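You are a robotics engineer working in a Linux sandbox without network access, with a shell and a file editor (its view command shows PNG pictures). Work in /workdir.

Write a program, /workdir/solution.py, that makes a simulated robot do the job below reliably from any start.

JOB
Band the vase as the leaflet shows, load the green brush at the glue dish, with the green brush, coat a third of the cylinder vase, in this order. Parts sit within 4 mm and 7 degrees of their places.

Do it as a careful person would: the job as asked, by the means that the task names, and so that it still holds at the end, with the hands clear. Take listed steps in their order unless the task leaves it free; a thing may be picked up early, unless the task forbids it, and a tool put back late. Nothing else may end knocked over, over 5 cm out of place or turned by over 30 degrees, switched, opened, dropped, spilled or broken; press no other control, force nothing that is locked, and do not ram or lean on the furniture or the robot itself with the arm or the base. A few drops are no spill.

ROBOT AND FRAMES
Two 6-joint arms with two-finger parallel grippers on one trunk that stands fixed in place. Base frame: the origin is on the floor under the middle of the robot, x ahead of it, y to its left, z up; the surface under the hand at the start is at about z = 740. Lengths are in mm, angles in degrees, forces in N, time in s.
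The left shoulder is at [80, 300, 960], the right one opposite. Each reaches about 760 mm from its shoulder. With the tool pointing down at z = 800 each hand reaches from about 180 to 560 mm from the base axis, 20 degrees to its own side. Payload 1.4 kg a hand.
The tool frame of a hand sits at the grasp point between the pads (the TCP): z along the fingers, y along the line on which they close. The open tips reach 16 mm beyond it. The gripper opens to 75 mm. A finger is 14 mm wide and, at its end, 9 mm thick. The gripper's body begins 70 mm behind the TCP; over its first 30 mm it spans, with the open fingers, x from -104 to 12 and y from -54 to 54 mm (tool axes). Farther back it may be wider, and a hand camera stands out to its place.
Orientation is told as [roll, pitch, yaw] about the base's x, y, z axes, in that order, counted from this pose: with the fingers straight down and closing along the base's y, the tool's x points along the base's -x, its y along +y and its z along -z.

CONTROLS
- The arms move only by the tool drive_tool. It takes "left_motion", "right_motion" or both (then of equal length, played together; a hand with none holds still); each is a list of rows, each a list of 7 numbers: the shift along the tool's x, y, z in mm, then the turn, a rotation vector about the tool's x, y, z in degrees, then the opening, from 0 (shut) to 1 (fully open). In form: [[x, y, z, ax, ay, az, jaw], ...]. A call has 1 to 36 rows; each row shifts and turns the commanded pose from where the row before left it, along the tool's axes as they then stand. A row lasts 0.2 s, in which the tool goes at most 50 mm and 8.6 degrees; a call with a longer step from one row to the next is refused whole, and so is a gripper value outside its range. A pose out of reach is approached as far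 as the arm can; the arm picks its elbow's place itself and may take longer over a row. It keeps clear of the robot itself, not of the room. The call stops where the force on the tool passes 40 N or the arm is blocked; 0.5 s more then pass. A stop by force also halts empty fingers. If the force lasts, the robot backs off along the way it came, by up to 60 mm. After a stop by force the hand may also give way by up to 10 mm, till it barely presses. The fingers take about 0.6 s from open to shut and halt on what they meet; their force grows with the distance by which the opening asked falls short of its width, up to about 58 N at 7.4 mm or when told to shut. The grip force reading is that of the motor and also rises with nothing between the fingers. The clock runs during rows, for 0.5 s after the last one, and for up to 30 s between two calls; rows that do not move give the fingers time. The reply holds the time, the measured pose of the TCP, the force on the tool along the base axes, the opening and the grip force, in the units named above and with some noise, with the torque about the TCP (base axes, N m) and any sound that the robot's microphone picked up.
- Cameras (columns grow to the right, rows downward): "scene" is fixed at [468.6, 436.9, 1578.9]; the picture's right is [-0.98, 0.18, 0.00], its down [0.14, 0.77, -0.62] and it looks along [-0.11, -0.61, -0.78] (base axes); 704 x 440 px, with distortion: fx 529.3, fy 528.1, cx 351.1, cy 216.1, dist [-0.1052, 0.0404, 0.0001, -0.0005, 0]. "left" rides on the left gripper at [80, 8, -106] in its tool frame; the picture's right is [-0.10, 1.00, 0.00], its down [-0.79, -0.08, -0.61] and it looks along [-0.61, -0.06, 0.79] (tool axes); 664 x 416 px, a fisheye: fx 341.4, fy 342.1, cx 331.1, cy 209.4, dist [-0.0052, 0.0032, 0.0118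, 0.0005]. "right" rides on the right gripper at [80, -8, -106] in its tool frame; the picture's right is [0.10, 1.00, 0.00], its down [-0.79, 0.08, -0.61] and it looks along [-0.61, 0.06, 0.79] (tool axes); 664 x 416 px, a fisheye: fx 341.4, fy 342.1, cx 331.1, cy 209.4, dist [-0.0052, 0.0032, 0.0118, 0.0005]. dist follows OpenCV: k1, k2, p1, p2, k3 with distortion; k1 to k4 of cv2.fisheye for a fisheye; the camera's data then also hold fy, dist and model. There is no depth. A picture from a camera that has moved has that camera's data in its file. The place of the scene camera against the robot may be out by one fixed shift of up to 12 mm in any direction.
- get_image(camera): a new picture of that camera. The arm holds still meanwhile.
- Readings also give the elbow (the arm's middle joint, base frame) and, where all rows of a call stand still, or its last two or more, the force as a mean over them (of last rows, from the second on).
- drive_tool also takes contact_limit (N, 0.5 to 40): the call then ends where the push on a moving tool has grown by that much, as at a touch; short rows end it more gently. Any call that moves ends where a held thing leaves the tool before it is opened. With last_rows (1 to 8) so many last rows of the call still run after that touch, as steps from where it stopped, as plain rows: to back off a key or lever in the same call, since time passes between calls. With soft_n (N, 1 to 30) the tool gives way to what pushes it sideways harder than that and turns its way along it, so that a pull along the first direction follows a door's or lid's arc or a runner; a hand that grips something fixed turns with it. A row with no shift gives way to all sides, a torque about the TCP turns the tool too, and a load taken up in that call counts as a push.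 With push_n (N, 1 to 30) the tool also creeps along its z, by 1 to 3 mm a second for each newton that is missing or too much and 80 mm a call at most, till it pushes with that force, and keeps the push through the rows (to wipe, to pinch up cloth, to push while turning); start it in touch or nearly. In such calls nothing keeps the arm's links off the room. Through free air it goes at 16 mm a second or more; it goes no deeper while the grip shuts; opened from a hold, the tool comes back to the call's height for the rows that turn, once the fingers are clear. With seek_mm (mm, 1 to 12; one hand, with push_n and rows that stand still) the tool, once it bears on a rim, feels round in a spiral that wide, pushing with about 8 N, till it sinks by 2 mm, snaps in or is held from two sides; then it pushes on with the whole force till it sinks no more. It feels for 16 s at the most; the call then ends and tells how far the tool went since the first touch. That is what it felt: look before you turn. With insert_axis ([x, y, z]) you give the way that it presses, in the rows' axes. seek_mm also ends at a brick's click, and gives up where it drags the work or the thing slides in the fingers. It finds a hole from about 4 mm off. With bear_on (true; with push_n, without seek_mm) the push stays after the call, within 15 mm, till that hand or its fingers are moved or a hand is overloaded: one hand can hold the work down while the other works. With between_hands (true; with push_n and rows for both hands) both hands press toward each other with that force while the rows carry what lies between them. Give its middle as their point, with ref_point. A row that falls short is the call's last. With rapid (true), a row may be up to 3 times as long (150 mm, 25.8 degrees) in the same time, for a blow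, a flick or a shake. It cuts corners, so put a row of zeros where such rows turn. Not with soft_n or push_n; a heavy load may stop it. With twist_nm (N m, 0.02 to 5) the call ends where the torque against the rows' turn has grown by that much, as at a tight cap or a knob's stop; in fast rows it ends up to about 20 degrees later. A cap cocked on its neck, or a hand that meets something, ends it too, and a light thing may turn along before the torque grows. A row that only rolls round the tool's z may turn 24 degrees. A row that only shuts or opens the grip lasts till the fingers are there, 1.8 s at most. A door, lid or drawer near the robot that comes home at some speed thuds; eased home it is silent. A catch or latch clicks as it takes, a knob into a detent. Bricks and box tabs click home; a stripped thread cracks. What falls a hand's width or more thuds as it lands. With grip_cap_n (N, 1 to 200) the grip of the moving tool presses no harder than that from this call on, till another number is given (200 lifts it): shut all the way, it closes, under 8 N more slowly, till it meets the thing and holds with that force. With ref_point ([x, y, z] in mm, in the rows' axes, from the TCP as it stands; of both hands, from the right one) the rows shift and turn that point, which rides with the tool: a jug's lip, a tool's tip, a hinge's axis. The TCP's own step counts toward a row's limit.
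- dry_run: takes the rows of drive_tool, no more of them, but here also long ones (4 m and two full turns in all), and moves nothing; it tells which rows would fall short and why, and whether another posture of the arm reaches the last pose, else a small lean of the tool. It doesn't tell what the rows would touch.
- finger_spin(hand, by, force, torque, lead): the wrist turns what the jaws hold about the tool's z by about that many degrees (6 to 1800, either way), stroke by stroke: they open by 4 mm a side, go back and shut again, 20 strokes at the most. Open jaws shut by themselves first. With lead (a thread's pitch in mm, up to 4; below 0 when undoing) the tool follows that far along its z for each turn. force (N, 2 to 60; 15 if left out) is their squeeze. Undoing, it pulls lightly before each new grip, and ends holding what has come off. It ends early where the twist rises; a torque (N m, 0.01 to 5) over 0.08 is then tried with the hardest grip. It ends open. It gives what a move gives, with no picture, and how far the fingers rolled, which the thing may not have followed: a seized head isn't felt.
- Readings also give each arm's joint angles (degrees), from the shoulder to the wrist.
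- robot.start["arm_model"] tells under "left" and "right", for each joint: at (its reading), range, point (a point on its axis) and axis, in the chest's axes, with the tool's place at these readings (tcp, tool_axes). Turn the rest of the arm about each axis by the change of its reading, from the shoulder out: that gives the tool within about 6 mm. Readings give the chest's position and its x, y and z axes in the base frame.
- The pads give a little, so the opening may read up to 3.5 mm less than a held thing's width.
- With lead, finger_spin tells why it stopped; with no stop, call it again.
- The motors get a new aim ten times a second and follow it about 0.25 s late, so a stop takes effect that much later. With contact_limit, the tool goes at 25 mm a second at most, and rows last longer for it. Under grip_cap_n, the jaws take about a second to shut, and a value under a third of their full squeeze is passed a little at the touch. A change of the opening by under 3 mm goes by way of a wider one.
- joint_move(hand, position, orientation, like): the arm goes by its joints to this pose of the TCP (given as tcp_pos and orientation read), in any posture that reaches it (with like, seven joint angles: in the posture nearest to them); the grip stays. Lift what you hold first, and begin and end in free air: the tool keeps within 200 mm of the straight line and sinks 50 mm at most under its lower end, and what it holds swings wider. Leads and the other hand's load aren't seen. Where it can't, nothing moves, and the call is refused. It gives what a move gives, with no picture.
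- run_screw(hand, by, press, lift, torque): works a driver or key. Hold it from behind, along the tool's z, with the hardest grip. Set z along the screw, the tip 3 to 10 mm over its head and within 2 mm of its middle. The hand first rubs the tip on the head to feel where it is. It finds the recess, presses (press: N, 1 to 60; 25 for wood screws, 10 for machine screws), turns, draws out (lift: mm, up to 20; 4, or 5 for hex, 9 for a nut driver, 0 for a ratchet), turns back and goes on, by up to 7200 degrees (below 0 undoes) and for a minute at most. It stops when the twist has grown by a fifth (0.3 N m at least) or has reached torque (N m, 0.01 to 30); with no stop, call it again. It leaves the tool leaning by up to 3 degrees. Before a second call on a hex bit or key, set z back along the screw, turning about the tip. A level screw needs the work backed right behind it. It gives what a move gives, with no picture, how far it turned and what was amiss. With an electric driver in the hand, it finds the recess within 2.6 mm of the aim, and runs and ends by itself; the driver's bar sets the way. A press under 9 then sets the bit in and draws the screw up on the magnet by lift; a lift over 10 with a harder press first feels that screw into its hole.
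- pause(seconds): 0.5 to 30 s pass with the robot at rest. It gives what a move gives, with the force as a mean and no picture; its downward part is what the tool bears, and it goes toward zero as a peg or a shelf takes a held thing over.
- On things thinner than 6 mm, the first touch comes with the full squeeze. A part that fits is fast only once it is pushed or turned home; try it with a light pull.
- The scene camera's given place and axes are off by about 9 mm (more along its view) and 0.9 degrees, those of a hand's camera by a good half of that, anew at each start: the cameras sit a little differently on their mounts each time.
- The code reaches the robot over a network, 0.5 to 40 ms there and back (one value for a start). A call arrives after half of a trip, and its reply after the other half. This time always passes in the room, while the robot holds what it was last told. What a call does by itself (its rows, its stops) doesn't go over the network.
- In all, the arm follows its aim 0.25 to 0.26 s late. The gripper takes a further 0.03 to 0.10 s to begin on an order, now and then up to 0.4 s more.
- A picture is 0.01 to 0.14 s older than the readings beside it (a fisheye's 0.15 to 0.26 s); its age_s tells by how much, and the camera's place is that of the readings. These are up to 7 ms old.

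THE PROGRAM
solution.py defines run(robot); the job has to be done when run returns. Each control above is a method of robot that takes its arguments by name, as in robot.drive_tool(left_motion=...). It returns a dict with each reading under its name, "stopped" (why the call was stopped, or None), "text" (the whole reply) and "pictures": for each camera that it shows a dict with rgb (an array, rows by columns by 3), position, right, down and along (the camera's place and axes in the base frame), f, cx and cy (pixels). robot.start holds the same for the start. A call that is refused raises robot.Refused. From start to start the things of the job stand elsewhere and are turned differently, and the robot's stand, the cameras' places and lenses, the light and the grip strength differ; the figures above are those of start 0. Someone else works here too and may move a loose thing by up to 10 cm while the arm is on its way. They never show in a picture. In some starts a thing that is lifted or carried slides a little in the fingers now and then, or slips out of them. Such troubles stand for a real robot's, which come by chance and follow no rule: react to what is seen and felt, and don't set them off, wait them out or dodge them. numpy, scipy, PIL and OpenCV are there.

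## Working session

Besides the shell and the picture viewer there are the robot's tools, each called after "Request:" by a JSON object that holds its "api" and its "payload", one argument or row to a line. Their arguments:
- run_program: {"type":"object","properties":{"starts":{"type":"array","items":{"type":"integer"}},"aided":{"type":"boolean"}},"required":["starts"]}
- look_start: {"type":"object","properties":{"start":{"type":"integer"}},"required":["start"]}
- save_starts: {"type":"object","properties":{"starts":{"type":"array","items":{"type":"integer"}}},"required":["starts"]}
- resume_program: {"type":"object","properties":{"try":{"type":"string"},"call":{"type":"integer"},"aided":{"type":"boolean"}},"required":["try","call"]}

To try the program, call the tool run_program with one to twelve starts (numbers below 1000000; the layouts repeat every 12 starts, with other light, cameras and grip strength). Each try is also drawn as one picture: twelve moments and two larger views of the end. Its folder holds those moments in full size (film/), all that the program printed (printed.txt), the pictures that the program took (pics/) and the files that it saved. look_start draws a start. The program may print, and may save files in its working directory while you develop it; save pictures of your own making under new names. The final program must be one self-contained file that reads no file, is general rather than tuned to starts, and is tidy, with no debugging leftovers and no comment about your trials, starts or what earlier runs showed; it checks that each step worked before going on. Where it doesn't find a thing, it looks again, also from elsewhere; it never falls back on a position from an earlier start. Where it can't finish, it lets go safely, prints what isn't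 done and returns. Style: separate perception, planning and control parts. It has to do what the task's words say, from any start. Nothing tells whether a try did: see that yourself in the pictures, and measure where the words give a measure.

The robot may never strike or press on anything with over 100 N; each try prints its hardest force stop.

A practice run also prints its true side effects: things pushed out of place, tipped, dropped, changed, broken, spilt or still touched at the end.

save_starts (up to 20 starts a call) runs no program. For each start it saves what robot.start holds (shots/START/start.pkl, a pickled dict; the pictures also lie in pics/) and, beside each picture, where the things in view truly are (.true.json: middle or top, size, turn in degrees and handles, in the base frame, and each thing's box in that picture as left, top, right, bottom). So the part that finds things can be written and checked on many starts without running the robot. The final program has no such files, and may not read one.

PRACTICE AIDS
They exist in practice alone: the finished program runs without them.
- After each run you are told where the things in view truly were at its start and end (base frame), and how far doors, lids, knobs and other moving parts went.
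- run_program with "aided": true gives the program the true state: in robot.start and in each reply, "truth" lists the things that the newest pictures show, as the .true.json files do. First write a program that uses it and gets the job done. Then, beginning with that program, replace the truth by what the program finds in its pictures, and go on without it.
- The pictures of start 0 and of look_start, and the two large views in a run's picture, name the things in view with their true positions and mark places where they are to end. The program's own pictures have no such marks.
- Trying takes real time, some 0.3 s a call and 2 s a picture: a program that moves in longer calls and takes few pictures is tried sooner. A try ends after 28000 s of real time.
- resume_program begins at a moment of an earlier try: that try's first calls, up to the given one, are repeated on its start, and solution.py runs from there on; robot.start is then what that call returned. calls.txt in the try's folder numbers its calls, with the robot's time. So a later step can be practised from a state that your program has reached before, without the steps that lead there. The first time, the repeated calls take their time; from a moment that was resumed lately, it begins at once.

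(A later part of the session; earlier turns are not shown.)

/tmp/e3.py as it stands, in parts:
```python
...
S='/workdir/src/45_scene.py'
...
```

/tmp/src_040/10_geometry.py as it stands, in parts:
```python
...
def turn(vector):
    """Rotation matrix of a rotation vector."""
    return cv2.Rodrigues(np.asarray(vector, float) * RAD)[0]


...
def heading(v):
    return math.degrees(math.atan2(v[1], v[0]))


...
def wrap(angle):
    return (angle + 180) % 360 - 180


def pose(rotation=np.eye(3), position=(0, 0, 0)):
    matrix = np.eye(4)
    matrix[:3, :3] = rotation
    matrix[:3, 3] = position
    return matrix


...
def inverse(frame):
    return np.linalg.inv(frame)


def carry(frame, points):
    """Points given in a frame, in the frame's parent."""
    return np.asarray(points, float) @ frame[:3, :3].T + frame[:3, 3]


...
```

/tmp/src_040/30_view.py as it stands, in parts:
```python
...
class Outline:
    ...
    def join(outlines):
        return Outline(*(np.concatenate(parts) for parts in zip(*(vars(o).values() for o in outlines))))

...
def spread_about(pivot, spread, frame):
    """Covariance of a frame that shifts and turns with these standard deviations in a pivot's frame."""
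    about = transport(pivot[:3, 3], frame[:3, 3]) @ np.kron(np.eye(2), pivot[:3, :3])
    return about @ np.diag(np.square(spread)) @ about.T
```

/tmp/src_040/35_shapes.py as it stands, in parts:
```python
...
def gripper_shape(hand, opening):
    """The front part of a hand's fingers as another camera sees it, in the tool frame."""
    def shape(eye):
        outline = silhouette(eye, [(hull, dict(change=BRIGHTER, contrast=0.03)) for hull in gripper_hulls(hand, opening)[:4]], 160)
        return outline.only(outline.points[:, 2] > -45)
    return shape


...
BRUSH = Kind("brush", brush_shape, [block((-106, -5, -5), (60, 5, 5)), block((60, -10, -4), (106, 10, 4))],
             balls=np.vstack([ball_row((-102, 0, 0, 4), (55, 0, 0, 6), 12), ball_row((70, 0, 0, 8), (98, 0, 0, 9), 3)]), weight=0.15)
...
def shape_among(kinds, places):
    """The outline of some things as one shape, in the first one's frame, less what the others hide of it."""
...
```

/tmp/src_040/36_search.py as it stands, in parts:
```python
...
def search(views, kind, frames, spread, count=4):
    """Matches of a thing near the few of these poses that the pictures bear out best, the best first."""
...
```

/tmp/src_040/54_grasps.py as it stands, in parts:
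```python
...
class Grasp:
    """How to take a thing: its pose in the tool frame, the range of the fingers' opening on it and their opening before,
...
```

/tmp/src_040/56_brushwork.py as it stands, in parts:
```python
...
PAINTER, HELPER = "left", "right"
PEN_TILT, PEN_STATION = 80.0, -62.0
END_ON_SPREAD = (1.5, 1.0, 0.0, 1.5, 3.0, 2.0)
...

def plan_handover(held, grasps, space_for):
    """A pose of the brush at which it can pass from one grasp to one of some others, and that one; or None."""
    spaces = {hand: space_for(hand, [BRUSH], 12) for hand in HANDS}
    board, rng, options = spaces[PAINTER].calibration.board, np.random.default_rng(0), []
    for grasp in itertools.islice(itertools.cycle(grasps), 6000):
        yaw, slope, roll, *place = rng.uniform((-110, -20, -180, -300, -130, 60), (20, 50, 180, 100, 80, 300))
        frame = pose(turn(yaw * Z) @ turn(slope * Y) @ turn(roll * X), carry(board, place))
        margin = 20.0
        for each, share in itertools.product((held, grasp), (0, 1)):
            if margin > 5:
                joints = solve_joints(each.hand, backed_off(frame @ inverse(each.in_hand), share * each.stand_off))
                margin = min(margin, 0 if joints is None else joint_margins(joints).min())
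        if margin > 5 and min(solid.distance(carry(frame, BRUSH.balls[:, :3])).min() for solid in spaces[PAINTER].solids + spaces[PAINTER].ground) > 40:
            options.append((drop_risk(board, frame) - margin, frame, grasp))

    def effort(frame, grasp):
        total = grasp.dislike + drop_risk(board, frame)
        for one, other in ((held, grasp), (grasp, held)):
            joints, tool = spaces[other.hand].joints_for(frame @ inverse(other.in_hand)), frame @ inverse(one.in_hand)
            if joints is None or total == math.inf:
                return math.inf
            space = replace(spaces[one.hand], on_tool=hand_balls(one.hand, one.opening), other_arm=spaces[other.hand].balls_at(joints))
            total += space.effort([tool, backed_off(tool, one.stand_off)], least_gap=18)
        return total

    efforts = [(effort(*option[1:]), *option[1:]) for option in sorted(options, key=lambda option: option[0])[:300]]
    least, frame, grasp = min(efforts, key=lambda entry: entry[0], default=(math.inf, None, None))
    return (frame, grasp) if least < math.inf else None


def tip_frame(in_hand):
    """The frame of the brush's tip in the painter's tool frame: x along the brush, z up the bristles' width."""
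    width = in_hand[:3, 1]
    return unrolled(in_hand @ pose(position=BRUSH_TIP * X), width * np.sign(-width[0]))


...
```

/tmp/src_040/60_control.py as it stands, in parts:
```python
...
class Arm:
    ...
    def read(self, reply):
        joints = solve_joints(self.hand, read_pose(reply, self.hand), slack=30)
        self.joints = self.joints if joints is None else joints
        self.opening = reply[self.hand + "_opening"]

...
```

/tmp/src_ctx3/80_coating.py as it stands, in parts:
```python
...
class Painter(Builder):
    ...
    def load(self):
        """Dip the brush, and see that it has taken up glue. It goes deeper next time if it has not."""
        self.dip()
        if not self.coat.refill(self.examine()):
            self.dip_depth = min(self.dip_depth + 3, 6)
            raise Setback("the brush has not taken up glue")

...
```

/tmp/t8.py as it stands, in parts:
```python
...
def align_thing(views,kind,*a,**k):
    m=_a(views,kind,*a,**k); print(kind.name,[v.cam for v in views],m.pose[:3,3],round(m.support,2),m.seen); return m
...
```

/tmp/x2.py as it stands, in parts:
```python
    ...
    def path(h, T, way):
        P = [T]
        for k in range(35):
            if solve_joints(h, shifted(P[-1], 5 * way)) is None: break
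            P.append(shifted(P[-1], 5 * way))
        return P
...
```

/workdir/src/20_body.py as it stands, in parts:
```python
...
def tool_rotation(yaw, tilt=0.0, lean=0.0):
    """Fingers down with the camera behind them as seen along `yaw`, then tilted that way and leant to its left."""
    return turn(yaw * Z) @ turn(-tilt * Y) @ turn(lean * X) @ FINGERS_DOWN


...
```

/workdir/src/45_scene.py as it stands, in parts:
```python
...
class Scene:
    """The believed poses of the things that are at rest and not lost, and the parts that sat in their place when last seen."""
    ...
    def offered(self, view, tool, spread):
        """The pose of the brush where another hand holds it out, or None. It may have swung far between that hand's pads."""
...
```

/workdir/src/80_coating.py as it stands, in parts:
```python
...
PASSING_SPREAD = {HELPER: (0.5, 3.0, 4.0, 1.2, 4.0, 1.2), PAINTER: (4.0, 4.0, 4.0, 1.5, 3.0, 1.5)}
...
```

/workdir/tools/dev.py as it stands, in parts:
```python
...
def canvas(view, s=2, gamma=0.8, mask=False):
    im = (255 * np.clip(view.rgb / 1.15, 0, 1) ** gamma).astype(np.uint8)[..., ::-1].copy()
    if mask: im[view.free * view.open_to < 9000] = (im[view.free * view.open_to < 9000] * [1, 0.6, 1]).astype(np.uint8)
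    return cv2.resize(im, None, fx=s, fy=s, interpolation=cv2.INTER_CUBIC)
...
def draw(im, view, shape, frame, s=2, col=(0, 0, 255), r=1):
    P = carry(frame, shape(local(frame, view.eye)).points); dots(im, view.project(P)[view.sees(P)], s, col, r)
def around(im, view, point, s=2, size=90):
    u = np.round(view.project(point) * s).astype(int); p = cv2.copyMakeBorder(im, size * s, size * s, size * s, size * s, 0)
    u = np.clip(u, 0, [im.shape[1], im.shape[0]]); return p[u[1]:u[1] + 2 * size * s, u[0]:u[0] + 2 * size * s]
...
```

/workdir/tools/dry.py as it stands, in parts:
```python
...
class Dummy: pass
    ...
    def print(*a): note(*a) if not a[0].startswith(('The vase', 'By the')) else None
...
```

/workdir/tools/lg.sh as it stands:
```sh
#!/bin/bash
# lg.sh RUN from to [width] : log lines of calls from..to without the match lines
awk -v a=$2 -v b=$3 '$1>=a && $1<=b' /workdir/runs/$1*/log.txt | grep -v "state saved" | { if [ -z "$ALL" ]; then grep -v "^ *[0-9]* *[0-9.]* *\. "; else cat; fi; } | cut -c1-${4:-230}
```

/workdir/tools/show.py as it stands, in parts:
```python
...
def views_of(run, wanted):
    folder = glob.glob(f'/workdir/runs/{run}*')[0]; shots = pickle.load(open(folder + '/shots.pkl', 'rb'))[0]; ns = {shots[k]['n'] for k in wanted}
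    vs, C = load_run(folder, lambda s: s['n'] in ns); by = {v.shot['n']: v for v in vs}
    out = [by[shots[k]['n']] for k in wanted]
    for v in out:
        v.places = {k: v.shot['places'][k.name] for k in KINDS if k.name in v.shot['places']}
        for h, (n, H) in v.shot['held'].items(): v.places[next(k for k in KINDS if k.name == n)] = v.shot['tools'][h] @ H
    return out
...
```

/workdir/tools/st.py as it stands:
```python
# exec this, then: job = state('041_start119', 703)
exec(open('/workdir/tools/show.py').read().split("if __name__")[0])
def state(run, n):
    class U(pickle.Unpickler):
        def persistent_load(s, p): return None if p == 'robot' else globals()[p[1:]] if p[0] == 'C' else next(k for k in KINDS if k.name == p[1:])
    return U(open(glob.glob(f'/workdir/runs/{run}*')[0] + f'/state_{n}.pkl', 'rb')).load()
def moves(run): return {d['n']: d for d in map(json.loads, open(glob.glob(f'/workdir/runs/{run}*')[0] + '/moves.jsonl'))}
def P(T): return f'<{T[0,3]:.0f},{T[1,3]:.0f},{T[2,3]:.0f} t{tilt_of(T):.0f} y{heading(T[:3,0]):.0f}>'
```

View /workdir/viz/a.png

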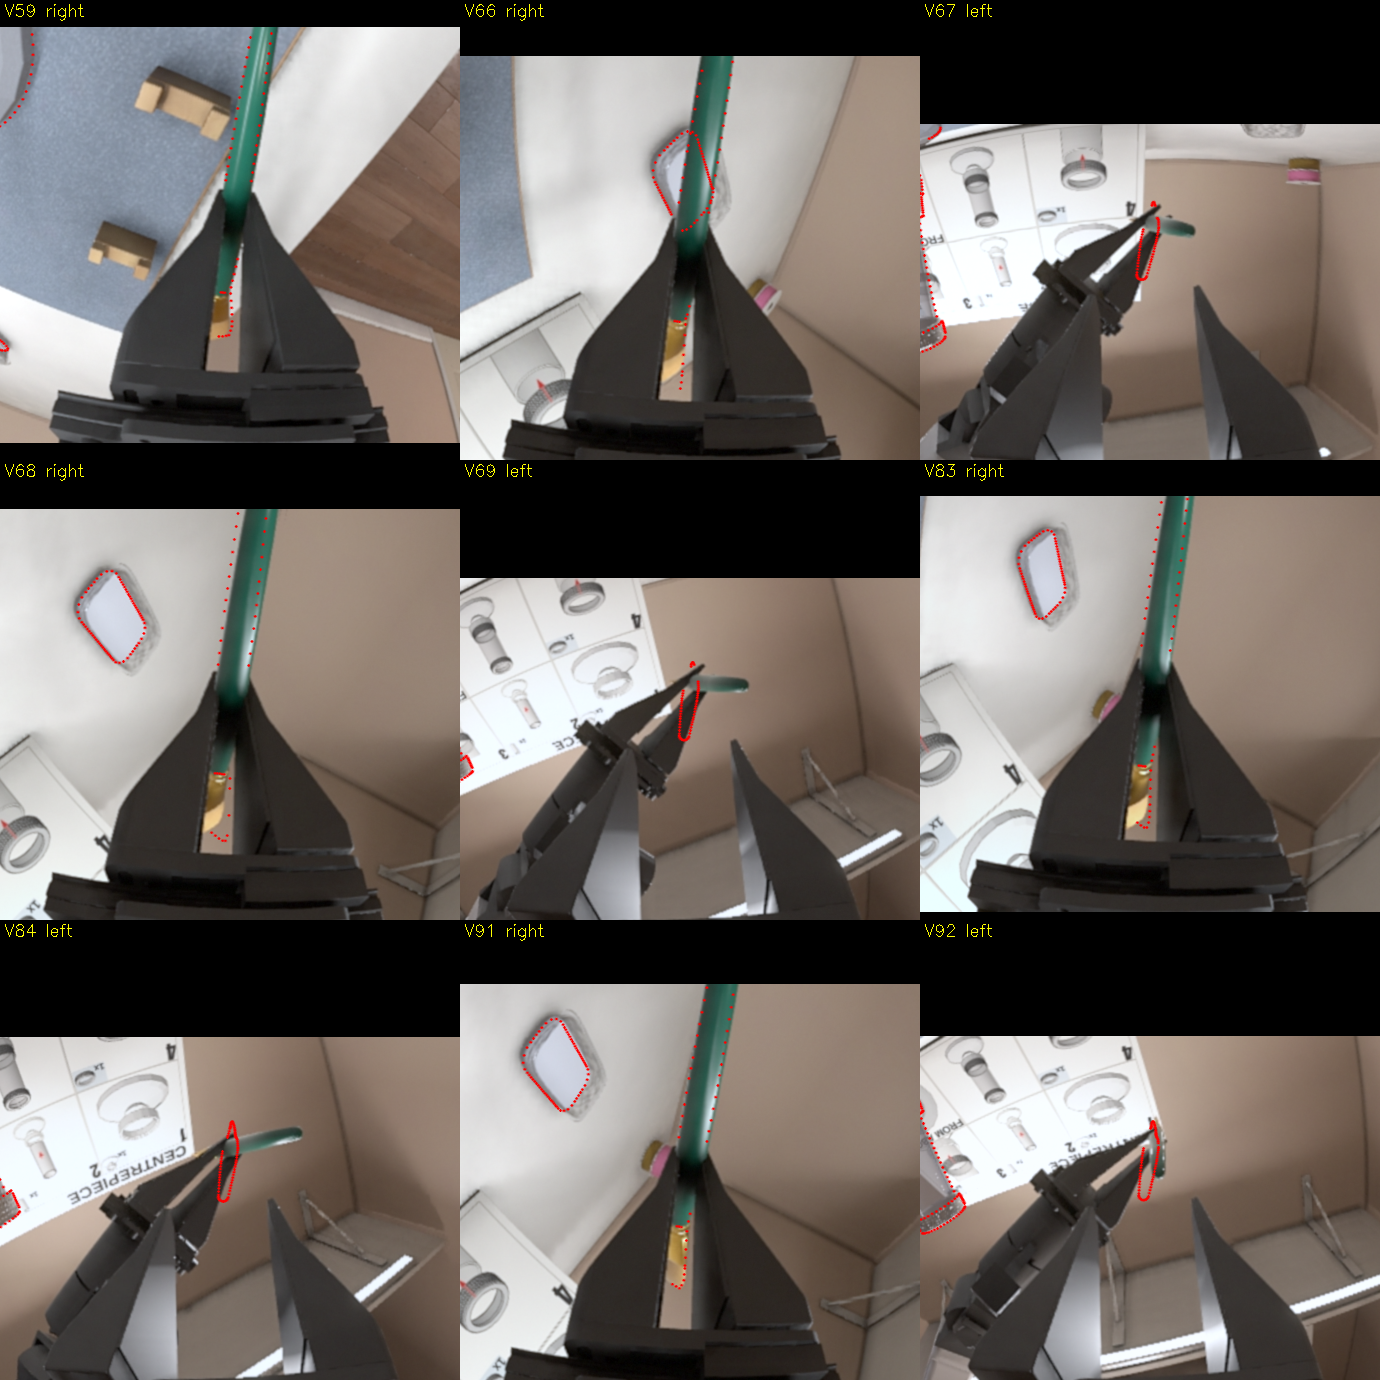

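```bash
cd /workdir; export OMP_NUM_THREADS=1; cat > /tmp/t2.py <<'E'
exec(open('/workdir/tools/st.py').read())
import re
src=open('/workdir/src/56_brushwork.py').read()
f=src[src.index('def plan_handover'):src.index('def tip_frame')].replace("return (frame, grasp) if least < math.inf else None","return (frame, grasp, least, len(options), sum(e[0]<math.inf for e in efforts))")
exec(f)
def pens(devs):
    poses=[(pose(turn((PEN_TILT - 180) * Y) @ turn((roll+d) * X), -3 * X) @ pose(position=-PEN_STATION * X), d) for roll in (90, -90) for d in devs]
    return [Grasp(h, (3.5, 11.0), abs(d)/4, 40.0, PAINTER, 70.0, END_ON_SPREAD, True) for h,d in poses]
run,n=sys.argv[1],int(sys.argv[2])
job=state(run,n); job.arms['left'].shunned.clear(); job.arms['right'].shunned.clear()
for tilt in (5,18,30):
  base=inverse(pose(tool_rotation(180,tilt),(10,0,0))@pose(position=-8*Z))
  g=Grasp(base,(6,14),0,34.,HELPER)
  for roll in (-40,-20,0,20,40):
    h=replace(g,in_hand=base@pose(turn(roll*X)))
    fr,gr,e,no,nf=plan_handover(h,pens([0]),job.empty_space)
    print(tilt,roll,None if e==math.inf else P(fr),round(e,1),no,nf,flush=True)
E
(python /tmp/t2.py 041_start116 143 > /tmp/o1 &  python /tmp/t2.py 041_start119 144 > /tmp/o2; wait); paste /tmp/o1 /tmp/o2; ls runs/041_start116 | grep state | tr '\n' ' '
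```

```text
5 -40 <620,114,834 t22 y-49> 55.6 145 93	5 -40 <391,-22,839 t16 y-85> 59.9 127 80
5 -20 <405,-86,839 t16 y-85> 56.9 141 80	5 -20 <391,-22,839 t16 y-85> 56.1 118 65
5 0 <636,66,889 t48 y-65> 56.7 142 80	5 0 <417,-58,925 t59 y-79> 58.1 133 70
5 20 <638,142,878 t95 y-52> 63.5 158 100	5 20 <417,-58,925 t59 y-79> 62.4 152 85
5 40 <606,66,870 t87 y-44> 79.3 171 111	5 40 <364,-70,924 t86 y-79> 81.4 154 88
18 -40 <607,128,808 t17 y-63> 51.7 106 73	18 -40 <426,-66,880 t49 y-76> 51.2 93 55
18 -20 <405,-86,839 t16 y-85> 47.0 102 56	18 -20 <391,-22,839 t16 y-85> 45.6 90 48
18 0 <636,66,889 t48 y-65> 45.4 96 51	18 0 <391,-22,839 t16 y-85> 47.5 96 51
18 20 <568,52,964 t70 y-70> 52.6 105 55	18 20 <417,-58,925 t59 y-79> 49.7 108 58
18 40 <606,66,870 t87 y-44> 46.4 131 82	18 40 <411,-104,917 t88 y-53> 49.2 117 69
30 -40 <373,-132,904 t49 y-89> 47.0 76 44	30 -40 <434,-93,964 t20 y-76> 48.0 73 45
30 -20 <405,-86,839 t16 y-85> 41.1 66 41	30 -20 <391,-22,839 t16 y-85> 39.7 66 39
30 0 <636,66,889 t48 y-65> 39.4 66 34	30 0 <391,-22,839 t16 y-85> 41.3 68 39
30 20 <568,52,964 t70 y-70> 45.9 80 41	30 20 <417,-58,925 t59 y-79> 43.8 72 36
30 40 <638,118,956 t128 y-78> 46.1 91 48	30 40 <395,-8,884 t79 y-70> 45.1 82 49
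state_112.pkl state_14.pkl state_143.pkl state_166.pkl state_186.pkl state_202.pkl state_219.pkl state_227.pkl state_255.pkl state_28.pkl state_283.pkl state_289.pkl state_297.pkl state_3.pkl state_301.pkl state_306.pkl state_311.pkl state_316.pkl state_322.pkl state_327.pkl state_332.pkl state_35.pkl state_51.pkl state_83.pkl 
```

```bash
cd /workdir; export OMP_NUM_THREADS=1; cat > /tmp/t3.py <<'E'
exec(open('/workdir/tools/st.py').read())
ns=[59,60,65,66,67,68,69,70,75,76,77,82,83,84,85,90,91,92,93]
for v,n in zip(views_of('041_start116',ns),ns):
    H=v.shot['held']['right'][1]; a=H[:3,0]
    print(n,v.cam,'swing',round(heading((-a[0],a[2])),1),H[:3,3].round(1),'opening',v.shot['postures']['right']['opening'], 'tool y.z',v.shot['tools']['right'][2,1].round(2))
    if v.cam=='left':
        tool=v.shot['tools']['right']
        for spread in (PASSING_SPREAD['right'],(3,4,4,1.2,4,1.2)):
          out=[]
          for ang in range(-36,37,9):
            g=tool@pose(turn(ang*Y))@H
            m=align_thing([v],BRUSH,{**v.places,BRUSH:g},spread_about(tool,spread,g)); b=(inverse(tool)@m.pose)
            out.append(f'{ang}>{heading((-b[0,0],b[2,0])):.0f}:{m.support:.2f}/{m.evidence:.0f}')
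          print('    ',' '.join(out))
E
python /tmp/t3.py; python tools/show.py 041_start116 viz/a.png 3 80 67:brush:-40 69:brush:-40 84:brush:-40 92:brush:-40 93:brush:-40
```

```text
59 right swing 10.2 [-16.    0.   19.1] opening 8.9 tool y.z -0.03
60 right swing 15.5 [-10.1  -0.7  10.4] opening 8.9 tool y.z 0.0
65 right swing -2.0 [9.8 0.  3.4] opening 8.5 tool y.z 0.16
66 right swing 1.7 [10.7 -0.6  0.9] opening 8.5 tool y.z 0.73
67 left swing 17.7 [ 7.1 -0.4  1. ] opening 8.4 tool y.z 0.73
     -36>-19:0.21/0 -27>-16:0.23/2 -18>5:0.61/22 -9>5:0.62/22 0>21:0.31/8 9>25:0.38/14 18>39:0.20/-0 27>45:0.01/-15 36>53:0.01/-14
     -36>-19:0.21/0 -27>-14:0.22/1 -18>5:0.62/22 -9>5:0.62/23 0>21:0.32/8 9>24:0.38/14 18>39:0.17/-2 27>45:0.01/-15 36>53:0.01/-14
68 right swing 5.2 [ 6.7 -0.4  2.5] opening 8.4 tool y.z 0.87
69 left swing 19.6 [ 3.7 -0.4  0.5] opening 8.4 tool y.z 0.87
     -36>-19:0.15/-3 -27>-11:0.21/1 -18>6:0.61/26 -9>6:0.59/24 0>22:0.33/8 9>27:0.33/9 18>34:0.17/-2 27>46:0.15/-4 36>55:0.01/-15
     -36>-20:0.17/-2 -27>-11:0.22/1 -18>6:0.67/30 -9>6:0.64/27 0>22:0.33/8 9>27:0.34/11 18>36:0.17/-2 27>46:0.11/-6 36>55:0.01/-14
70 right swing 5.8 [ 3.5 -0.4  1.3] opening 8.4 tool y.z -0.01
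75 right swing 5.4 [10.7  0.   1.3] opening 8.9 tool y.z -0.04
76 right swing 15.6 [ 9.6 -0.5 -0.8] opening 8.9 tool y.z -0.01
77 right swing 28.0 [ 4.9 -0.1  5.3] opening 8.8 tool y.z -0.01
82 right swing 4.0 [-1.4  0.   7.8] opening 8.3 tool y.z 0.07
83 right swing 5.9 [-1.9 -0.8  6.5] opening 8.3 tool y.z 0.88
84 left swing 24.4 [-3.3  0.2 11.7] opening 8.3 tool y.z 0.88
     -36>-0:0.50/19 -27>1:0.63/26 -18>5:0.72/30 -9>23:0.23/2 0>24:0.24/3 9>31:0.16/-4 18>42:0.18/-2 27>50:0.15/-4 36>60:0.03/-14
     -36>-2:0.61/24 -27>1:0.63/26 -18>5:0.72/30 -9>23:0.17/-3 0>24:0.24/3 9>31:0.16/-4 18>42:0.19/-1 27>50:0.16/-3 36>60:0.03/-14
85 right swing 4.5 [-7.1  0.2  9.9] opening 8.3 tool y.z -0.03
90 right swing 10.0 [ 8.8  0.  12. ] opening 8.7 tool y.z -0.19
91 right swing 10.7 [ 8.   0.2 11.2] opening 8.7 tool y.z 0.9
92 left swing 11.4 [12.3  0.2  5.8] opening 8.7 tool y.z 0.9
     -36>-23:0.18/-1 -27>-19:0.18/-1 -18>0:0.12/-4 -9>8:0.48/19 0>11:0.39/15 9>20:0.45/21 18>21:0.44/19 27>38:0.13/-5 36>48:0.01/-14
     -36>-23:0.18/-2 -27>-17:0.19/-1 -18>-11:0.17/-2 -9>8:0.51/21 0>10:0.40/17 9>20:0.46/22 18>22:0.43/18 27>37:0.14/-4 36>48:0.01/-14
93 left swing 11.4 [12.3  0.2  5.8] opening 8.7 tool y.z 0.9
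     -36>-26:0.13/-5 -27>-14:0.15/-3 -18>-9:0.13/-5 -9>9:0.51/21 0>10:0.53/23 9>19:0.37/11 18>25:0.35/13 27>31:0.23/3 36>46:0.16/-3
     -36>-26:0.13/-5 -27>-15:0.14/-4 -18>-10:0.17/-2 -9>9:0.51/22 0>10:0.60/27 9>19:0.37/12 18>25:0.35/13 27>30:0.24/3 36>46:0.15/-3
```

View /workdir/viz/a.png

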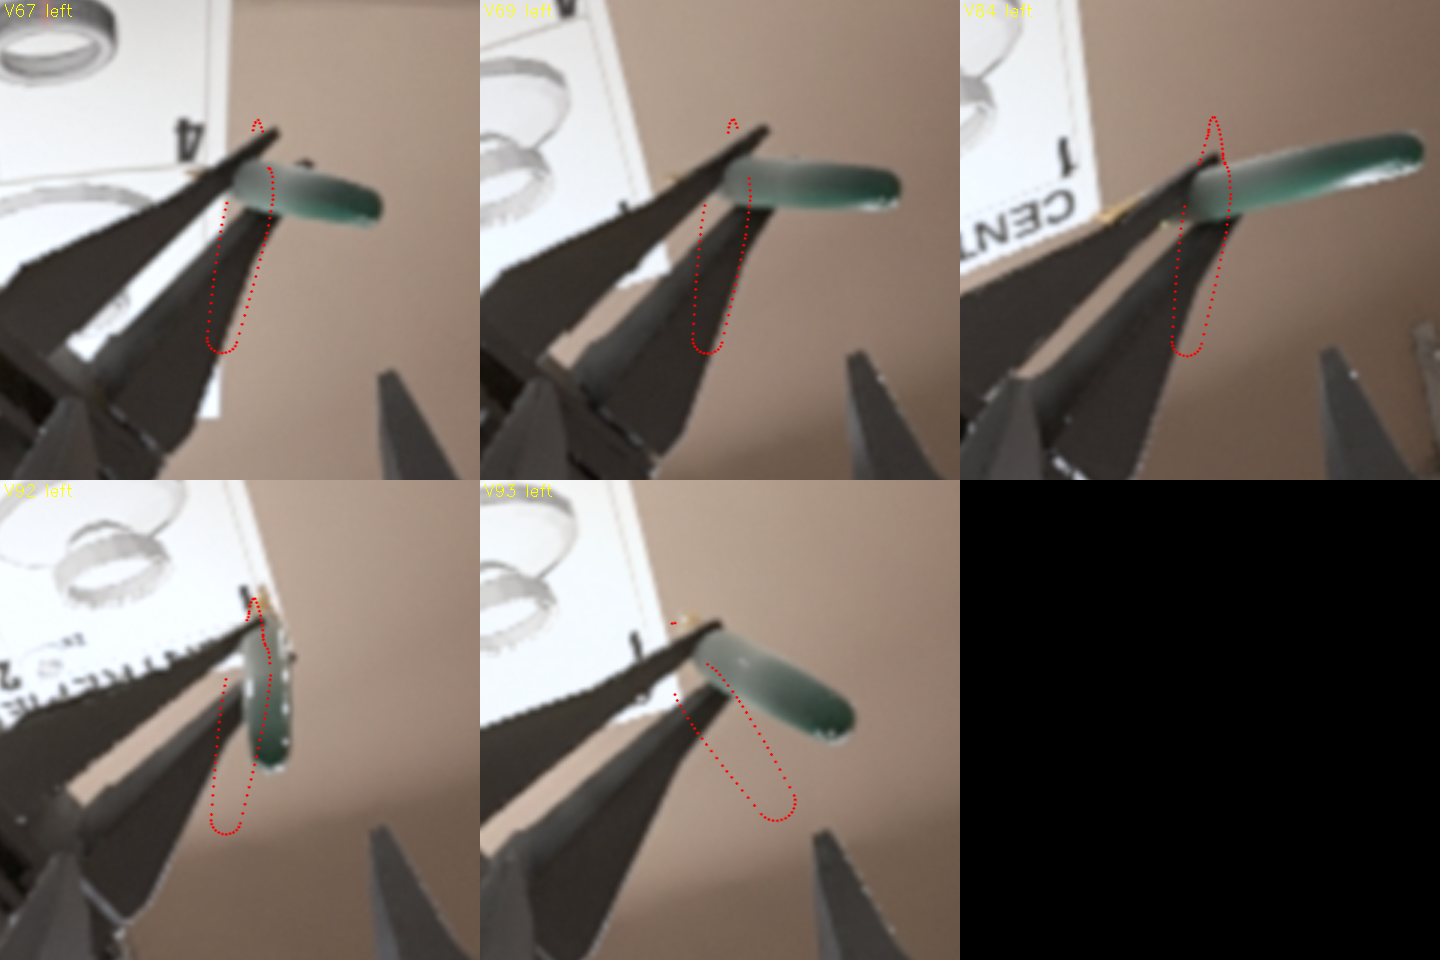

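```bash
cd /workdir; export OMP_NUM_THREADS=1; ALL=1 tools/lg.sh 041_start116 180 180 120;  ALL=1 tools/lg.sh 041_start116 242 242 120; grep -n "def outdoes" -B14 -A6 src/30_view.py; grep -n "def brush_shape" -B6 -A28 src/35_shapes.py
```

```text
 180  352.6   look right V66
 180  352.6    . (V66) brush M(<609.9,65.7,872.7 t87.0 y-43> s0.56 n41)
 180  352.6    . (V66) brush M(<601.8,82.7,867.1 t87.4 y-49> s0.50 n35)
 180  352.6    . (V66) brush M(<606.5,72.6,870.5 t87.3 y-46> s0.49 n38)
 180  352.6    . (V66) brush M(<614.8,62.1,872.4 t87.3 y-39> s0.56 n45)
 180  352.6    . (V66) brush M(<625.1,55.2,871.5 t87.0 y-38> s0.18 n48)
 180  352.6    . (V66) brush M(<610.8,69.5,870.4 t89.2 y-58> s0.47 n36)
 180  352.6    . (V66) brush M(<609.0,67.9,871.9 t87.4 y-47> s0.57 n38)
 180  352.6    . (V66) brush M(<613.1,65.2,871.4 t87.5 y-37> s0.39 n45)
 180  352.6    . (V66) brush M(<611.4,63.6,873.0 t87.8 y-30> s0.71 n39)
 180  352.6    . (V66) brush M(<610.5,65.1,872.7 t41.5 y-42> s0.59 n41)
 180  352.6    . (V66) brush M(<610.5,65.3,872.6 t57.0 y-43> s0.50 n44)
 180  352.6    . (V66) brush M(<610.6,65.4,872.6 t71.8 y-43> s0.53 n43)
 180  352.6    . (V66) brush M(<610.7,65.4,872.6 t78.0 y-42> s0.60 n40)
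 180  352.6    . (V66) brush M(<609.9,65.9,872.9 t62.9 y-43> s0.57 n41)
 180  352.6    . (V66) brush M(<610.0,65.9,872.6 t48.5 y-43> s0.54 n44)
 180  352.6   in_hand (V66) brush <616.1,58.4,874.5 t47.5 y136> <10.7,0.0,0.9 t39.7 y-180> (2.50 1.00 2.50 1.50 4.00 1.5
 180  352.6   > close_on brush Grasp(left tilt90 [-13.77   0.    61.06] off70 open40) function
 242  488.6   look right V83
 242  488.6    . (V83) brush M(<598.3,16.0,967.7 t79.2 y-30> s0.50 n45)
 242  488.6    . (V83) brush M(<587.4,29.3,963.4 t78.4 y-36> s0.35 n44)
 242  488.6    . (V83) brush M(<592.7,18.3,967.2 t78.7 y-35> s0.52 n42)
 242  488.6    . (V83) brush M(<602.1,10.4,969.6 t78.7 y-21> s0.71 n44)
 242  488.6    . (V83) brush M(<619.5,7.7,968.7 t79.5 y-29> s0.53 n49)
 242  488.6    . (V83) brush M(<598.8,15.1,968.0 t76.0 y-48> s0.39 n38)
 242  488.6    . (V83) brush M(<596.1,15.0,968.4 t78.7 y-35> s0.53 n40)
 242  488.6    . (V83) brush M(<600.3,16.9,967.2 t79.8 y-19> s0.68 n43)
 242  488.6    . (V83) brush M(<603.0,19.6,965.8 t79.4 y-14> s0.72 n45)
 242  488.6    . (V83) brush M(<597.1,16.8,967.5 t56.3 y-31> s0.52 n44)
 242  488.6    . (V83) brush M(<597.2,16.2,967.7 t71.0 y-30> s0.53 n46)
 242  488.6    . (V83) brush M(<599.2,15.5,967.9 t85.6 y-29> s0.49 n46)
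 242  488.6    . (V83) brush M(<598.5,15.4,968.1 t64.6 y-29> s0.53 n47)
 242  488.6    . (V83) brush M(<598.8,14.5,968.3 t49.5 y-27> s0.52 n46)
 242  488.6    . (V83) brush M(<599.3,14.4,968.3 t34.5 y-27> s0.54 n47)
 242  488.6   in_hand (V83) brush <593.5,13.6,970.3 t63.1 y144> <-1.8,0.0,6.5 t39.6 y-180> (2.50 1.00 2.50 1.50 4.00 1.5
 242  488.6   > close_on brush Grasp(left tilt90 [-13.77   0.    61.06] off70 open40) function
179-    support: float = 0.0
180-    seen: int = 0
181-    information: np.ndarray = field(default_factory=lambda: np.zeros((6, 6)))
182-
183-    @property
184-    def evidence(self):
185-        """How many more outline points met an edge than would by chance; it ranks rival poses of one thing."""
186-        return (self.support - CHANCE_SUPPORT) * self.seen
187-
188-    @property
189-    def merit(self):
190-        """How far the match stands out from chance."""
191-        return self.evidence / math.sqrt(self.seen + 1e-9)
192-
193:    def outdoes(self, other):
194-        return self.evidence > 1.1 * max(other.evidence, 0) + 1.5
195-
196-    def covariance_at(self, point, prior):
197-        """How uncertain the fit leaves a point of the thing."""
198-        about = transport(self.pose[:3, 3], point)[:3]
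199-        return about @ np.linalg.solve(np.eye(6) + prior @ self.information / PIXEL_SPREAD ** 2, prior) @ about.T
135-HANDLE = lathed([(x, radius, radius) for x, radius in ((-106.2, 0.9), (-104.2, 2.2), (-69, 3.62), (-29, 4.92), (11, 5.58), (43.2, 4.9))])
136-FERRULE = lathed([(43.2, 4.35, 4.35), (80.3, 9.6, 2.2)])
137-BRISTLES = lathed([(80.3, 9.6, 2.2), (94, 10.9, 2.2), (106.2, 10.1, 0.8)])
138-BRUSH_TIP, BRUSH_HALF_WIDTH, HANDLE_RADIUS = 106.0, 10.0, 5.4
139-
140-
141:def brush_shape(eye):
142-    """The brush, with x toward its bristles and z across their flat face."""
143-    across = unit(np.cross(X, eye))
144-    collar = 43.2 * X + 4.5 * np.cross(across, X)
145-    end_on = abs(unit(eye - collar)[0]) > 0.85
146-    plain = dict(contrast=0.02)
147-    green, gold = (plain, plain) if end_on else (dict(change=-GREENER, contrast=0.012), dict(change=BLUER, contrast=0.025))
148-    return Outline.join([silhouette(eye, [(HANDLE, green), (FERRULE, gold), (BRISTLES, plain)], 130),
149-                         Outline.line(collar - 2.5 * across, collar + 2.5 * across, 5, X, change=-BLUER, contrast=0.025, keep=not end_on)])
150-
151-
152-def gripper_shape(hand, opening):
153-    """The front part of a hand's fingers as another camera sees it, in the tool frame."""
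154-    def shape(eye):
155-        outline = silhouette(eye, [(hull, dict(change=BRIGHTER, contrast=0.03)) for hull in gripper_hulls(hand, opening)[:4]], 160)
156-        return outline.only(outline.points[:, 2] > -45)
157-    return shape
158-
159-
160-GLUE_HALF, GLUE_CORNER, GLUE_LEVEL = np.array([28.7, 57.7]), 18.4, 9.6
161-DISH_HALF, DISH_HEIGHT = np.array([32.0, 64.0]), 26.0
162-
163-
164-def dish_shape(eye):
165-    """The edge of the glue, which is bluer than the glass around it."""
166-    style = dict(change=-unit(BLUER + 0.25 * BRIGHTER), contrast=0.012)
167-    lines = []
168-    for a, b, outward in rectangle_sides(GLUE_HALF - GLUE_CORNER):
169-        corner = np.array([direction(heading(outward) + angle) for angle in (12, 34, 56, 78)])
```

```bash
cd /workdir; export OMP_NUM_THREADS=1; cat > /tmp/t4.py <<'E'
# how did the giver's own estimate and the taker's compare over recent runs?
exec(open('/workdir/tools/st.py').read())
import re
def sw(H): a=H[:3,0]; return wrap(heading((abs(a[0]),a[2]*-np.sign(a[0]))))
for folder in sorted(glob.glob('/workdir/runs/04[01]*')+glob.glob('/workdir/runs/039*')):
    log=open(folder+'/log.txt').read().split('\n'); shots=pickle.load(open(folder+'/shots.pkl','rb'))[0]
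    for i,l in enumerate(log):
        m=re.search(r'offered V(\d+) .* = (.*)',l)
        if not m: continue
        n=int(m.group(1)); s=shots[n]
        if s['cam']!='left' or shots[n-1]['cam']=='left': continue
        prev=shots[n-1]; H0=prev['held']['right'][1]; H1=s['held']['right'][1]
        v=views_of(os.path.basename(folder),[n])[0]; tool=s['tools']['right']
        ms=[align_thing([v],BRUSH,{**v.places,BRUSH:g},spread_about(tool,PASSING_SPREAD['right'],g)) for g in (tool@pose(turn(a*Y))@H0 for a in range(-27,28,9))]
        b=max(ms,key=lambda m:m.evidence)
        print(os.path.basename(folder),n,f'before {sw(H0):5.1f} own {sw(H1):5.1f} taker {sw(inverse(tool)@b.pose):5.1f} s{b.support:.2f} roll {math.degrees(math.asin(H1[1,2])):.0f} at',P(tool@H1),flush=True)
E
python /tmp/t4.py
```

```text
040_start100 76 before  16.2 own  14.3 taker  19.1 s0.60 roll -28 at <474,9,872 t27 y-85>
040_start100 84 before  17.6 own  14.2 taker  18.9 s0.62 roll -33 at <499,58,830 t22 y-47>
040_start101 62 before  -6.5 own  -6.2 taker  -6.7 s0.59 roll 1 at <319,-87,840 t16 y-85>
040_start102 56 before  17.0 own  16.8 taker  19.2 s0.58 roll -1 at <673,23,871 t54 y-70>
040_start102 113 before  17.7 own  17.1 taker  19.3 s0.63 roll -4 at <673,22,873 t54 y-70>
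040_start103 48 before   5.7 own   6.2 taker   5.7 s0.59 roll -1 at <623,68,811 t51 y-59>
040_start103 114 before  17.0 own  16.3 taker  17.5 s0.66 roll 1 at <542,106,882 t59 y-53>
040_start104 57 before  19.7 own  21.5 taker   7.6 s0.55 roll 4 at <390,-153,911 t42 y-34>
040_start104 66 before  19.2 own  18.9 taker  17.8 s0.51 roll 4 at <652,26,962 t60 y-37>
040_start104 74 before  18.5 own  19.2 taker  19.5 s0.58 roll -42 at <607,124,805 t17 y-63>
040_start105 48 before  17.7 own  16.8 taker  18.3 s0.51 roll -0 at <615,57,965 t70 y-70>
040_start106 55 before   6.8 own   6.5 taker   5.8 s0.65 roll 0 at <625,132,889 t48 y-65>
040_start106 94 before  19.7 own  19.2 taker  17.8 s0.57 roll -0 at <622,134,892 t49 y-65>
040_start107 62 before -10.6 own -10.5 taker  -8.0 s0.57 roll -0 at <421,-54,923 t59 y-79>
040_start96 53 before  18.3 own  18.4 taker  19.0 s0.55 roll -3 at <534,46,837 t21 y-49>
040_start97 64 before  17.7 own   3.6 taker   2.2 s0.59 roll -15 at <592,96,891 t40 y-55>
040_start97 91 before  18.3 own  18.7 taker  17.8 s0.60 roll -39 at <559,166,800 t19 y-63>
040_start97 108 before  14.9 own  15.3 taker  17.3 s0.68 roll -49 at <336,-96,910 t47 y-88>
040_start97 148 before  18.6 own  18.0 taker  18.0 s0.64 roll -2 at <588,106,885 t48 y-65>
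040_start97 200 before  17.9 own  21.2 taker  18.2 s0.56 roll -45 at <358,-56,838 t12 y-87>
040_start98 55 before   5.0 own   5.0 taker   5.5 s0.62 roll -1 at <521,170,939 t86 y-50>
040_start99 52 before  -7.6 own  -8.6 taker  -7.3 s0.61 roll -1 at <465,-92,893 t74 y-35>
041_start108 76 before  19.0 own  18.3 taker  19.6 s0.47 roll -2 at <532,51,833 t22 y-49>
041_start109 48 before  17.4 own  16.9 taker  18.0 s0.54 roll -1 at <594,102,888 t48 y-66>
041_start110 57 before   6.1 own   0.5 taker   6.2 s0.50 roll -1 at <520,179,940 t90 y-43>
041_start110 60 before  15.3 own  11.8 taker   4.9 s0.44 roll -0 at <443,120,914 t76 y-61>
041_start110 77 before   4.9 own   5.7 taker   4.4 s0.64 roll 1 at <516,176,937 t86 y-51>
041_start110 128 before   5.3 own   5.1 taker   4.2 s0.50 roll 1 at <453,-183,847 t15 y-46>
041_start110 141 before   5.4 own  15.5 taker   3.8 s0.60 roll -34 at <492,166,852 t94 y-36>
041_start111 56 before  -7.4 own  -7.2 taker  -6.8 s0.46 roll -4 at <462,-86,893 t73 y-36>
041_start112 78 before   9.4 own   9.1 taker   5.8 s0.58 roll 42 at <557,-20,818 t92 y-93>
041_start112 81 before   9.1 own   6.6 taker   5.6 s0.57 roll 42 at <491,12,1001 t122 y-75>
041_start112 148 before   3.2 own   1.0 taker   4.7 s0.62 roll -1 at <542,34,826 t22 y-48>
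041_start113 88 before  -6.8 own  -6.6 taker  -7.9 s0.66 roll 2 at <320,-86,842 t16 y-85>
041_start113 119 before  17.6 own  17.7 taker  18.4 s0.57 roll 1 at <566,92,832 t49 y-53>
041_start114 52 before  18.1 own  18.0 taker  18.9 s0.62 roll -1 at <674,21,874 t54 y-70>
041_start114 99 before  17.1 own  17.1 taker  18.0 s0.68 roll -2 at <673,23,873 t54 y-70>
041_start115 61 before  18.3 own  19.1 taker  18.6 s0.67 roll 13 at <540,102,876 t73 y-56>
041_start116 67 before   1.7 own  17.7 taker   5.5 s0.63 roll -40 at <612,64,873 t88 y-30>
041_start116 69 before   5.2 own  19.6 taker   5.9 s0.72 roll -40 at <616,84,943 t100 y-29>
041_start116 84 before   5.9 own  24.4 taker   4.7 s0.67 roll -40 at <603,19,966 t101 y-14>
041_start116 92 before  10.7 own  11.4 taker  12.1 s0.46 roll -35 at <611,85,937 t100 y-41>
041_start117 48 before  18.2 own  18.0 taker  18.6 s0.59 roll -1 at <614,55,965 t70 y-70>
041_start117 94 before  18.3 own  16.2 taker  17.0 s0.65 roll -1 at <613,57,969 t71 y-68>
041_start117 123 before  17.2 own  17.3 taker  17.0 s0.51 roll -14 at <679,76,925 t45 y-57>
041_start118 63 before   6.0 own  30.2 taker  26.2 s0.49 roll -2 at <571,166,933 t65 y-12>
041_start118 77 before  31.7 own  31.5 taker  31.6 s0.56 roll 3 at <623,135,888 t49 y-65>
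041_start118 115 before  17.0 own  17.5 taker  18.5 s0.57 roll -0 at <624,134,889 t48 y-66>
041_start118 149 before  17.7 own  17.7 taker  18.1 s0.55 roll -1 at <623,134,889 t48 y-65>
041_start119 54 before  16.2 own  16.6 taker  18.3 s0.60 roll -0 at <392,-21,837 t16 y-85>
041_start119 97 before  17.0 own  17.5 taker  18.3 s0.58 roll 2 at <389,-23,837 t15 y-85>
```

```bash
cd /workdir; export OMP_NUM_THREADS=1; ALL=1 tools/lg.sh 041_start116 271 276 120; cat > /tmp/t5.py <<'E'
exec(open('/workdir/tools/st.py').read())
vs=views_of('041_start116',[92,93]); S=Scene(); tiles=[]
for v in vs:
    S.places=dict(v.places)
    if 'brush' in v.shot['places']: S.places[BRUSH]=v.shot['places']['brush']
    b=S.offered(v,v.shot['tools']['right'],PASSING_SPREAD['right'])
    im=canvas(v,4); draw(im,v,shape_among([BRUSH],{**S.places,BRUSH:b}),b,4,(0,0,255),1.2); draw(im,v,shape_among([BRUSH],S.places),S.places[BRUSH],4,(255,0,0),1.2)
    g=gripper_shape('right',8.7); draw(im,v,g,v.shot['tools']['right'],4,(0,255,255),1)
    tiles.append(around(im,v,carry(b,-30*X),4,90)); print(P(b))
cv2.imwrite('/workdir/viz/a.png',np.hstack(tiles))
E
python /tmp/t5.py
```

```text
 271  555.8   look right V91
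 271  555.8    . (V91) brush M(<610.9,84.8,936.9 t79.9 y-41> s0.58 n45)
 271  555.8    . (V91) brush M(<600.7,99.2,934.4 t78.8 y-48> s0.50 n36)
 271  555.8    . (V91) brush M(<606.9,88.5,936.3 t79.3 y-42> s0.51 n44)
 271  555.8    . (V91) brush M(<617.7,79.3,937.4 t80.2 y-39> s0.40 n45)
 271  555.8    . (V91) brush M(<626.3,74.1,937.8 t79.7 y-37> s0.62 n43)
 271  555.8    . (V91) brush M(<615.6,86.9,936.4 t76.7 y-60> s0.38 n42)
 271  555.8    . (V91) brush M(<608.1,84.2,937.7 t79.3 y-45> s0.53 n42)
 271  555.8    . (V91) brush M(<611.4,85.1,936.9 t80.4 y-33> s0.68 n39)
 271  555.8    . (V91) brush M(<612.8,84.2,937.1 t80.3 y-30> s0.63 n37)
 271  555.8    . (V91) brush M(<611.4,83.7,937.1 t54.8 y-39> s0.54 n40)
 271  555.8    . (V91) brush M(<611.0,84.0,937.1 t70.0 y-39> s0.53 n39)
 271  555.8    . (V91) brush M(<610.3,85.9,936.4 t85.9 y-43> s0.50 n43)
 271  555.8    . (V91) brush M(<609.7,84.6,937.5 t65.5 y-40> s0.63 n43)
 271  555.8    . (V91) brush M(<611.0,84.1,937.5 t51.0 y-38> s0.54 n44)
 271  555.8    . (V91) brush M(<609.7,84.6,937.5 t35.7 y-40> s0.49 n44)
 271  555.8   in_hand (V91) brush <614.1,72.3,941.0 t67.0 y129> <8.0,0.0,11.2 t36.0 y-180> (2.50 1.00 2.50 1.50 4.00 1.5
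 271  555.8   > close_on brush Grasp(left tilt90 [-13.77   0.    61.06] off70 open40) function
 272  557.4    grip Arm 40.00 = None 40.00
 273  563.1    go left <510.1,169.8,936.2 t84.4 y80> = None err [-0.66  1.42 -2.94  0.18  0.62  0.26] q [ -6.  19. 142. 
 274  563.1    look left V92
 274  563.1     . (V92) brush M(<615.7,88.3,934.8 t79.5 y-42> s0.39 n76)
 274  563.1     . (V92) brush M(<621.4,83.1,933.9 t70.9 y-83> s0.16 n70)
 274  563.1     . (V92) brush M(<620.7,84.7,932.2 t73.8 y-74> s0.16 n68)
 274  563.1     . (V92) brush M(<620.3,85.5,931.9 t75.0 y-69> s0.18 n72)
 274  563.1     . (V92) brush M(<616.8,88.8,938.2 t78.8 y-49> s0.14 n56)
 274  563.1     . (V92) brush M(<614.2,87.8,938.3 t80.1 y-43> s0.35 n76)
 274  563.1     . (V92) brush M(<615.7,88.3,934.8 t79.5 y-42> s0.39 n76)
 274  563.1     . (V92) brush M(<606.1,82.0,937.5 t80.6 y-34> s0.45 n84)
 274  563.1     . (V92) brush M(<602.4,80.2,941.6 t80.1 y-31> s0.47 n76)
 274  563.1     . (V92) brush M(<605.5,82.6,939.1 t79.8 y-17> s0.13 n74)
 274  563.1     . (V92) brush M(<603.9,81.2,940.0 t78.6 y-8> s0.01 n75)
 274  563.1     . (V92) brush M(<602.8,79.8,941.1 t77.3 y-0> s0.01 n80)
 274  563.1    offered V92 <614.1,72.4,940.8 t67.0 y129> (0.50 3.00 4.00 1.20 4.00 1.20) = <606.1,82.0,937.5 t80.6 y-34>
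 275  565.7    slide left <522.1,137.0,941.4 t80.0 y104> 60 = None err [ 2.22 -0.75  3.79 -0.41 -0.86 -0.28] q [-15.  16
 276  565.7      (board not matched)
 276  565.7    look left V93
 276  565.7     . (V93) brush M(<604.9,80.9,937.2 t81.1 y-32> s0.35 n70)
 276  565.7     . (V93) brush M(<614.9,82.9,935.5 t72.5 y-78> s0.09 n74)
 276  565.7     . (V93) brush M(<614.8,84.4,931.5 t75.9 y-66> s0.14 n70)
 276  565.7     . (V93) brush M(<610.7,84.0,937.6 t77.9 y-57> s0.16 n70)
 276  565.7     . (V93) brush M(<609.7,83.4,933.8 t79.3 y-47> s0.32 n65)
 276  565.7     . (V93) brush M(<608.7,83.8,938.3 t79.5 y-47> s0.20 n62)
 276  565.7     . (V93) brush M(<604.9,80.9,937.2 t81.1 y-32> s0.35 n70)
 276  565.7     . (V93) brush M(<602.9,79.9,939.8 t80.8 y-27> s0.33 n77)
 276  565.7     . (V93) brush M(<605.1,81.2,938.6 t80.5 y-22> s0.24 n80)
 276  565.7     . (V93) brush M(<602.5,78.9,943.3 t79.3 y-10> s0.05 n68)
 276  565.7     . (V93) brush M(<598.1,74.2,943.7 t78.1 y-2> s0.04 n62)
 276  565.7     . (V93) brush M(<601.4,74.5,941.7 t75.6 y9> s0.01 n75)
 276  565.7    offered V93 <614.0,72.4,940.7 t67.0 y129> (0.50 3.00 4.00 1.20 4.00 1.20) = <604.9,80.9,937.2 t81.1 y-32>
<606,82,937 t99 y-34>
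<605,81,938 t99 y-32>
```

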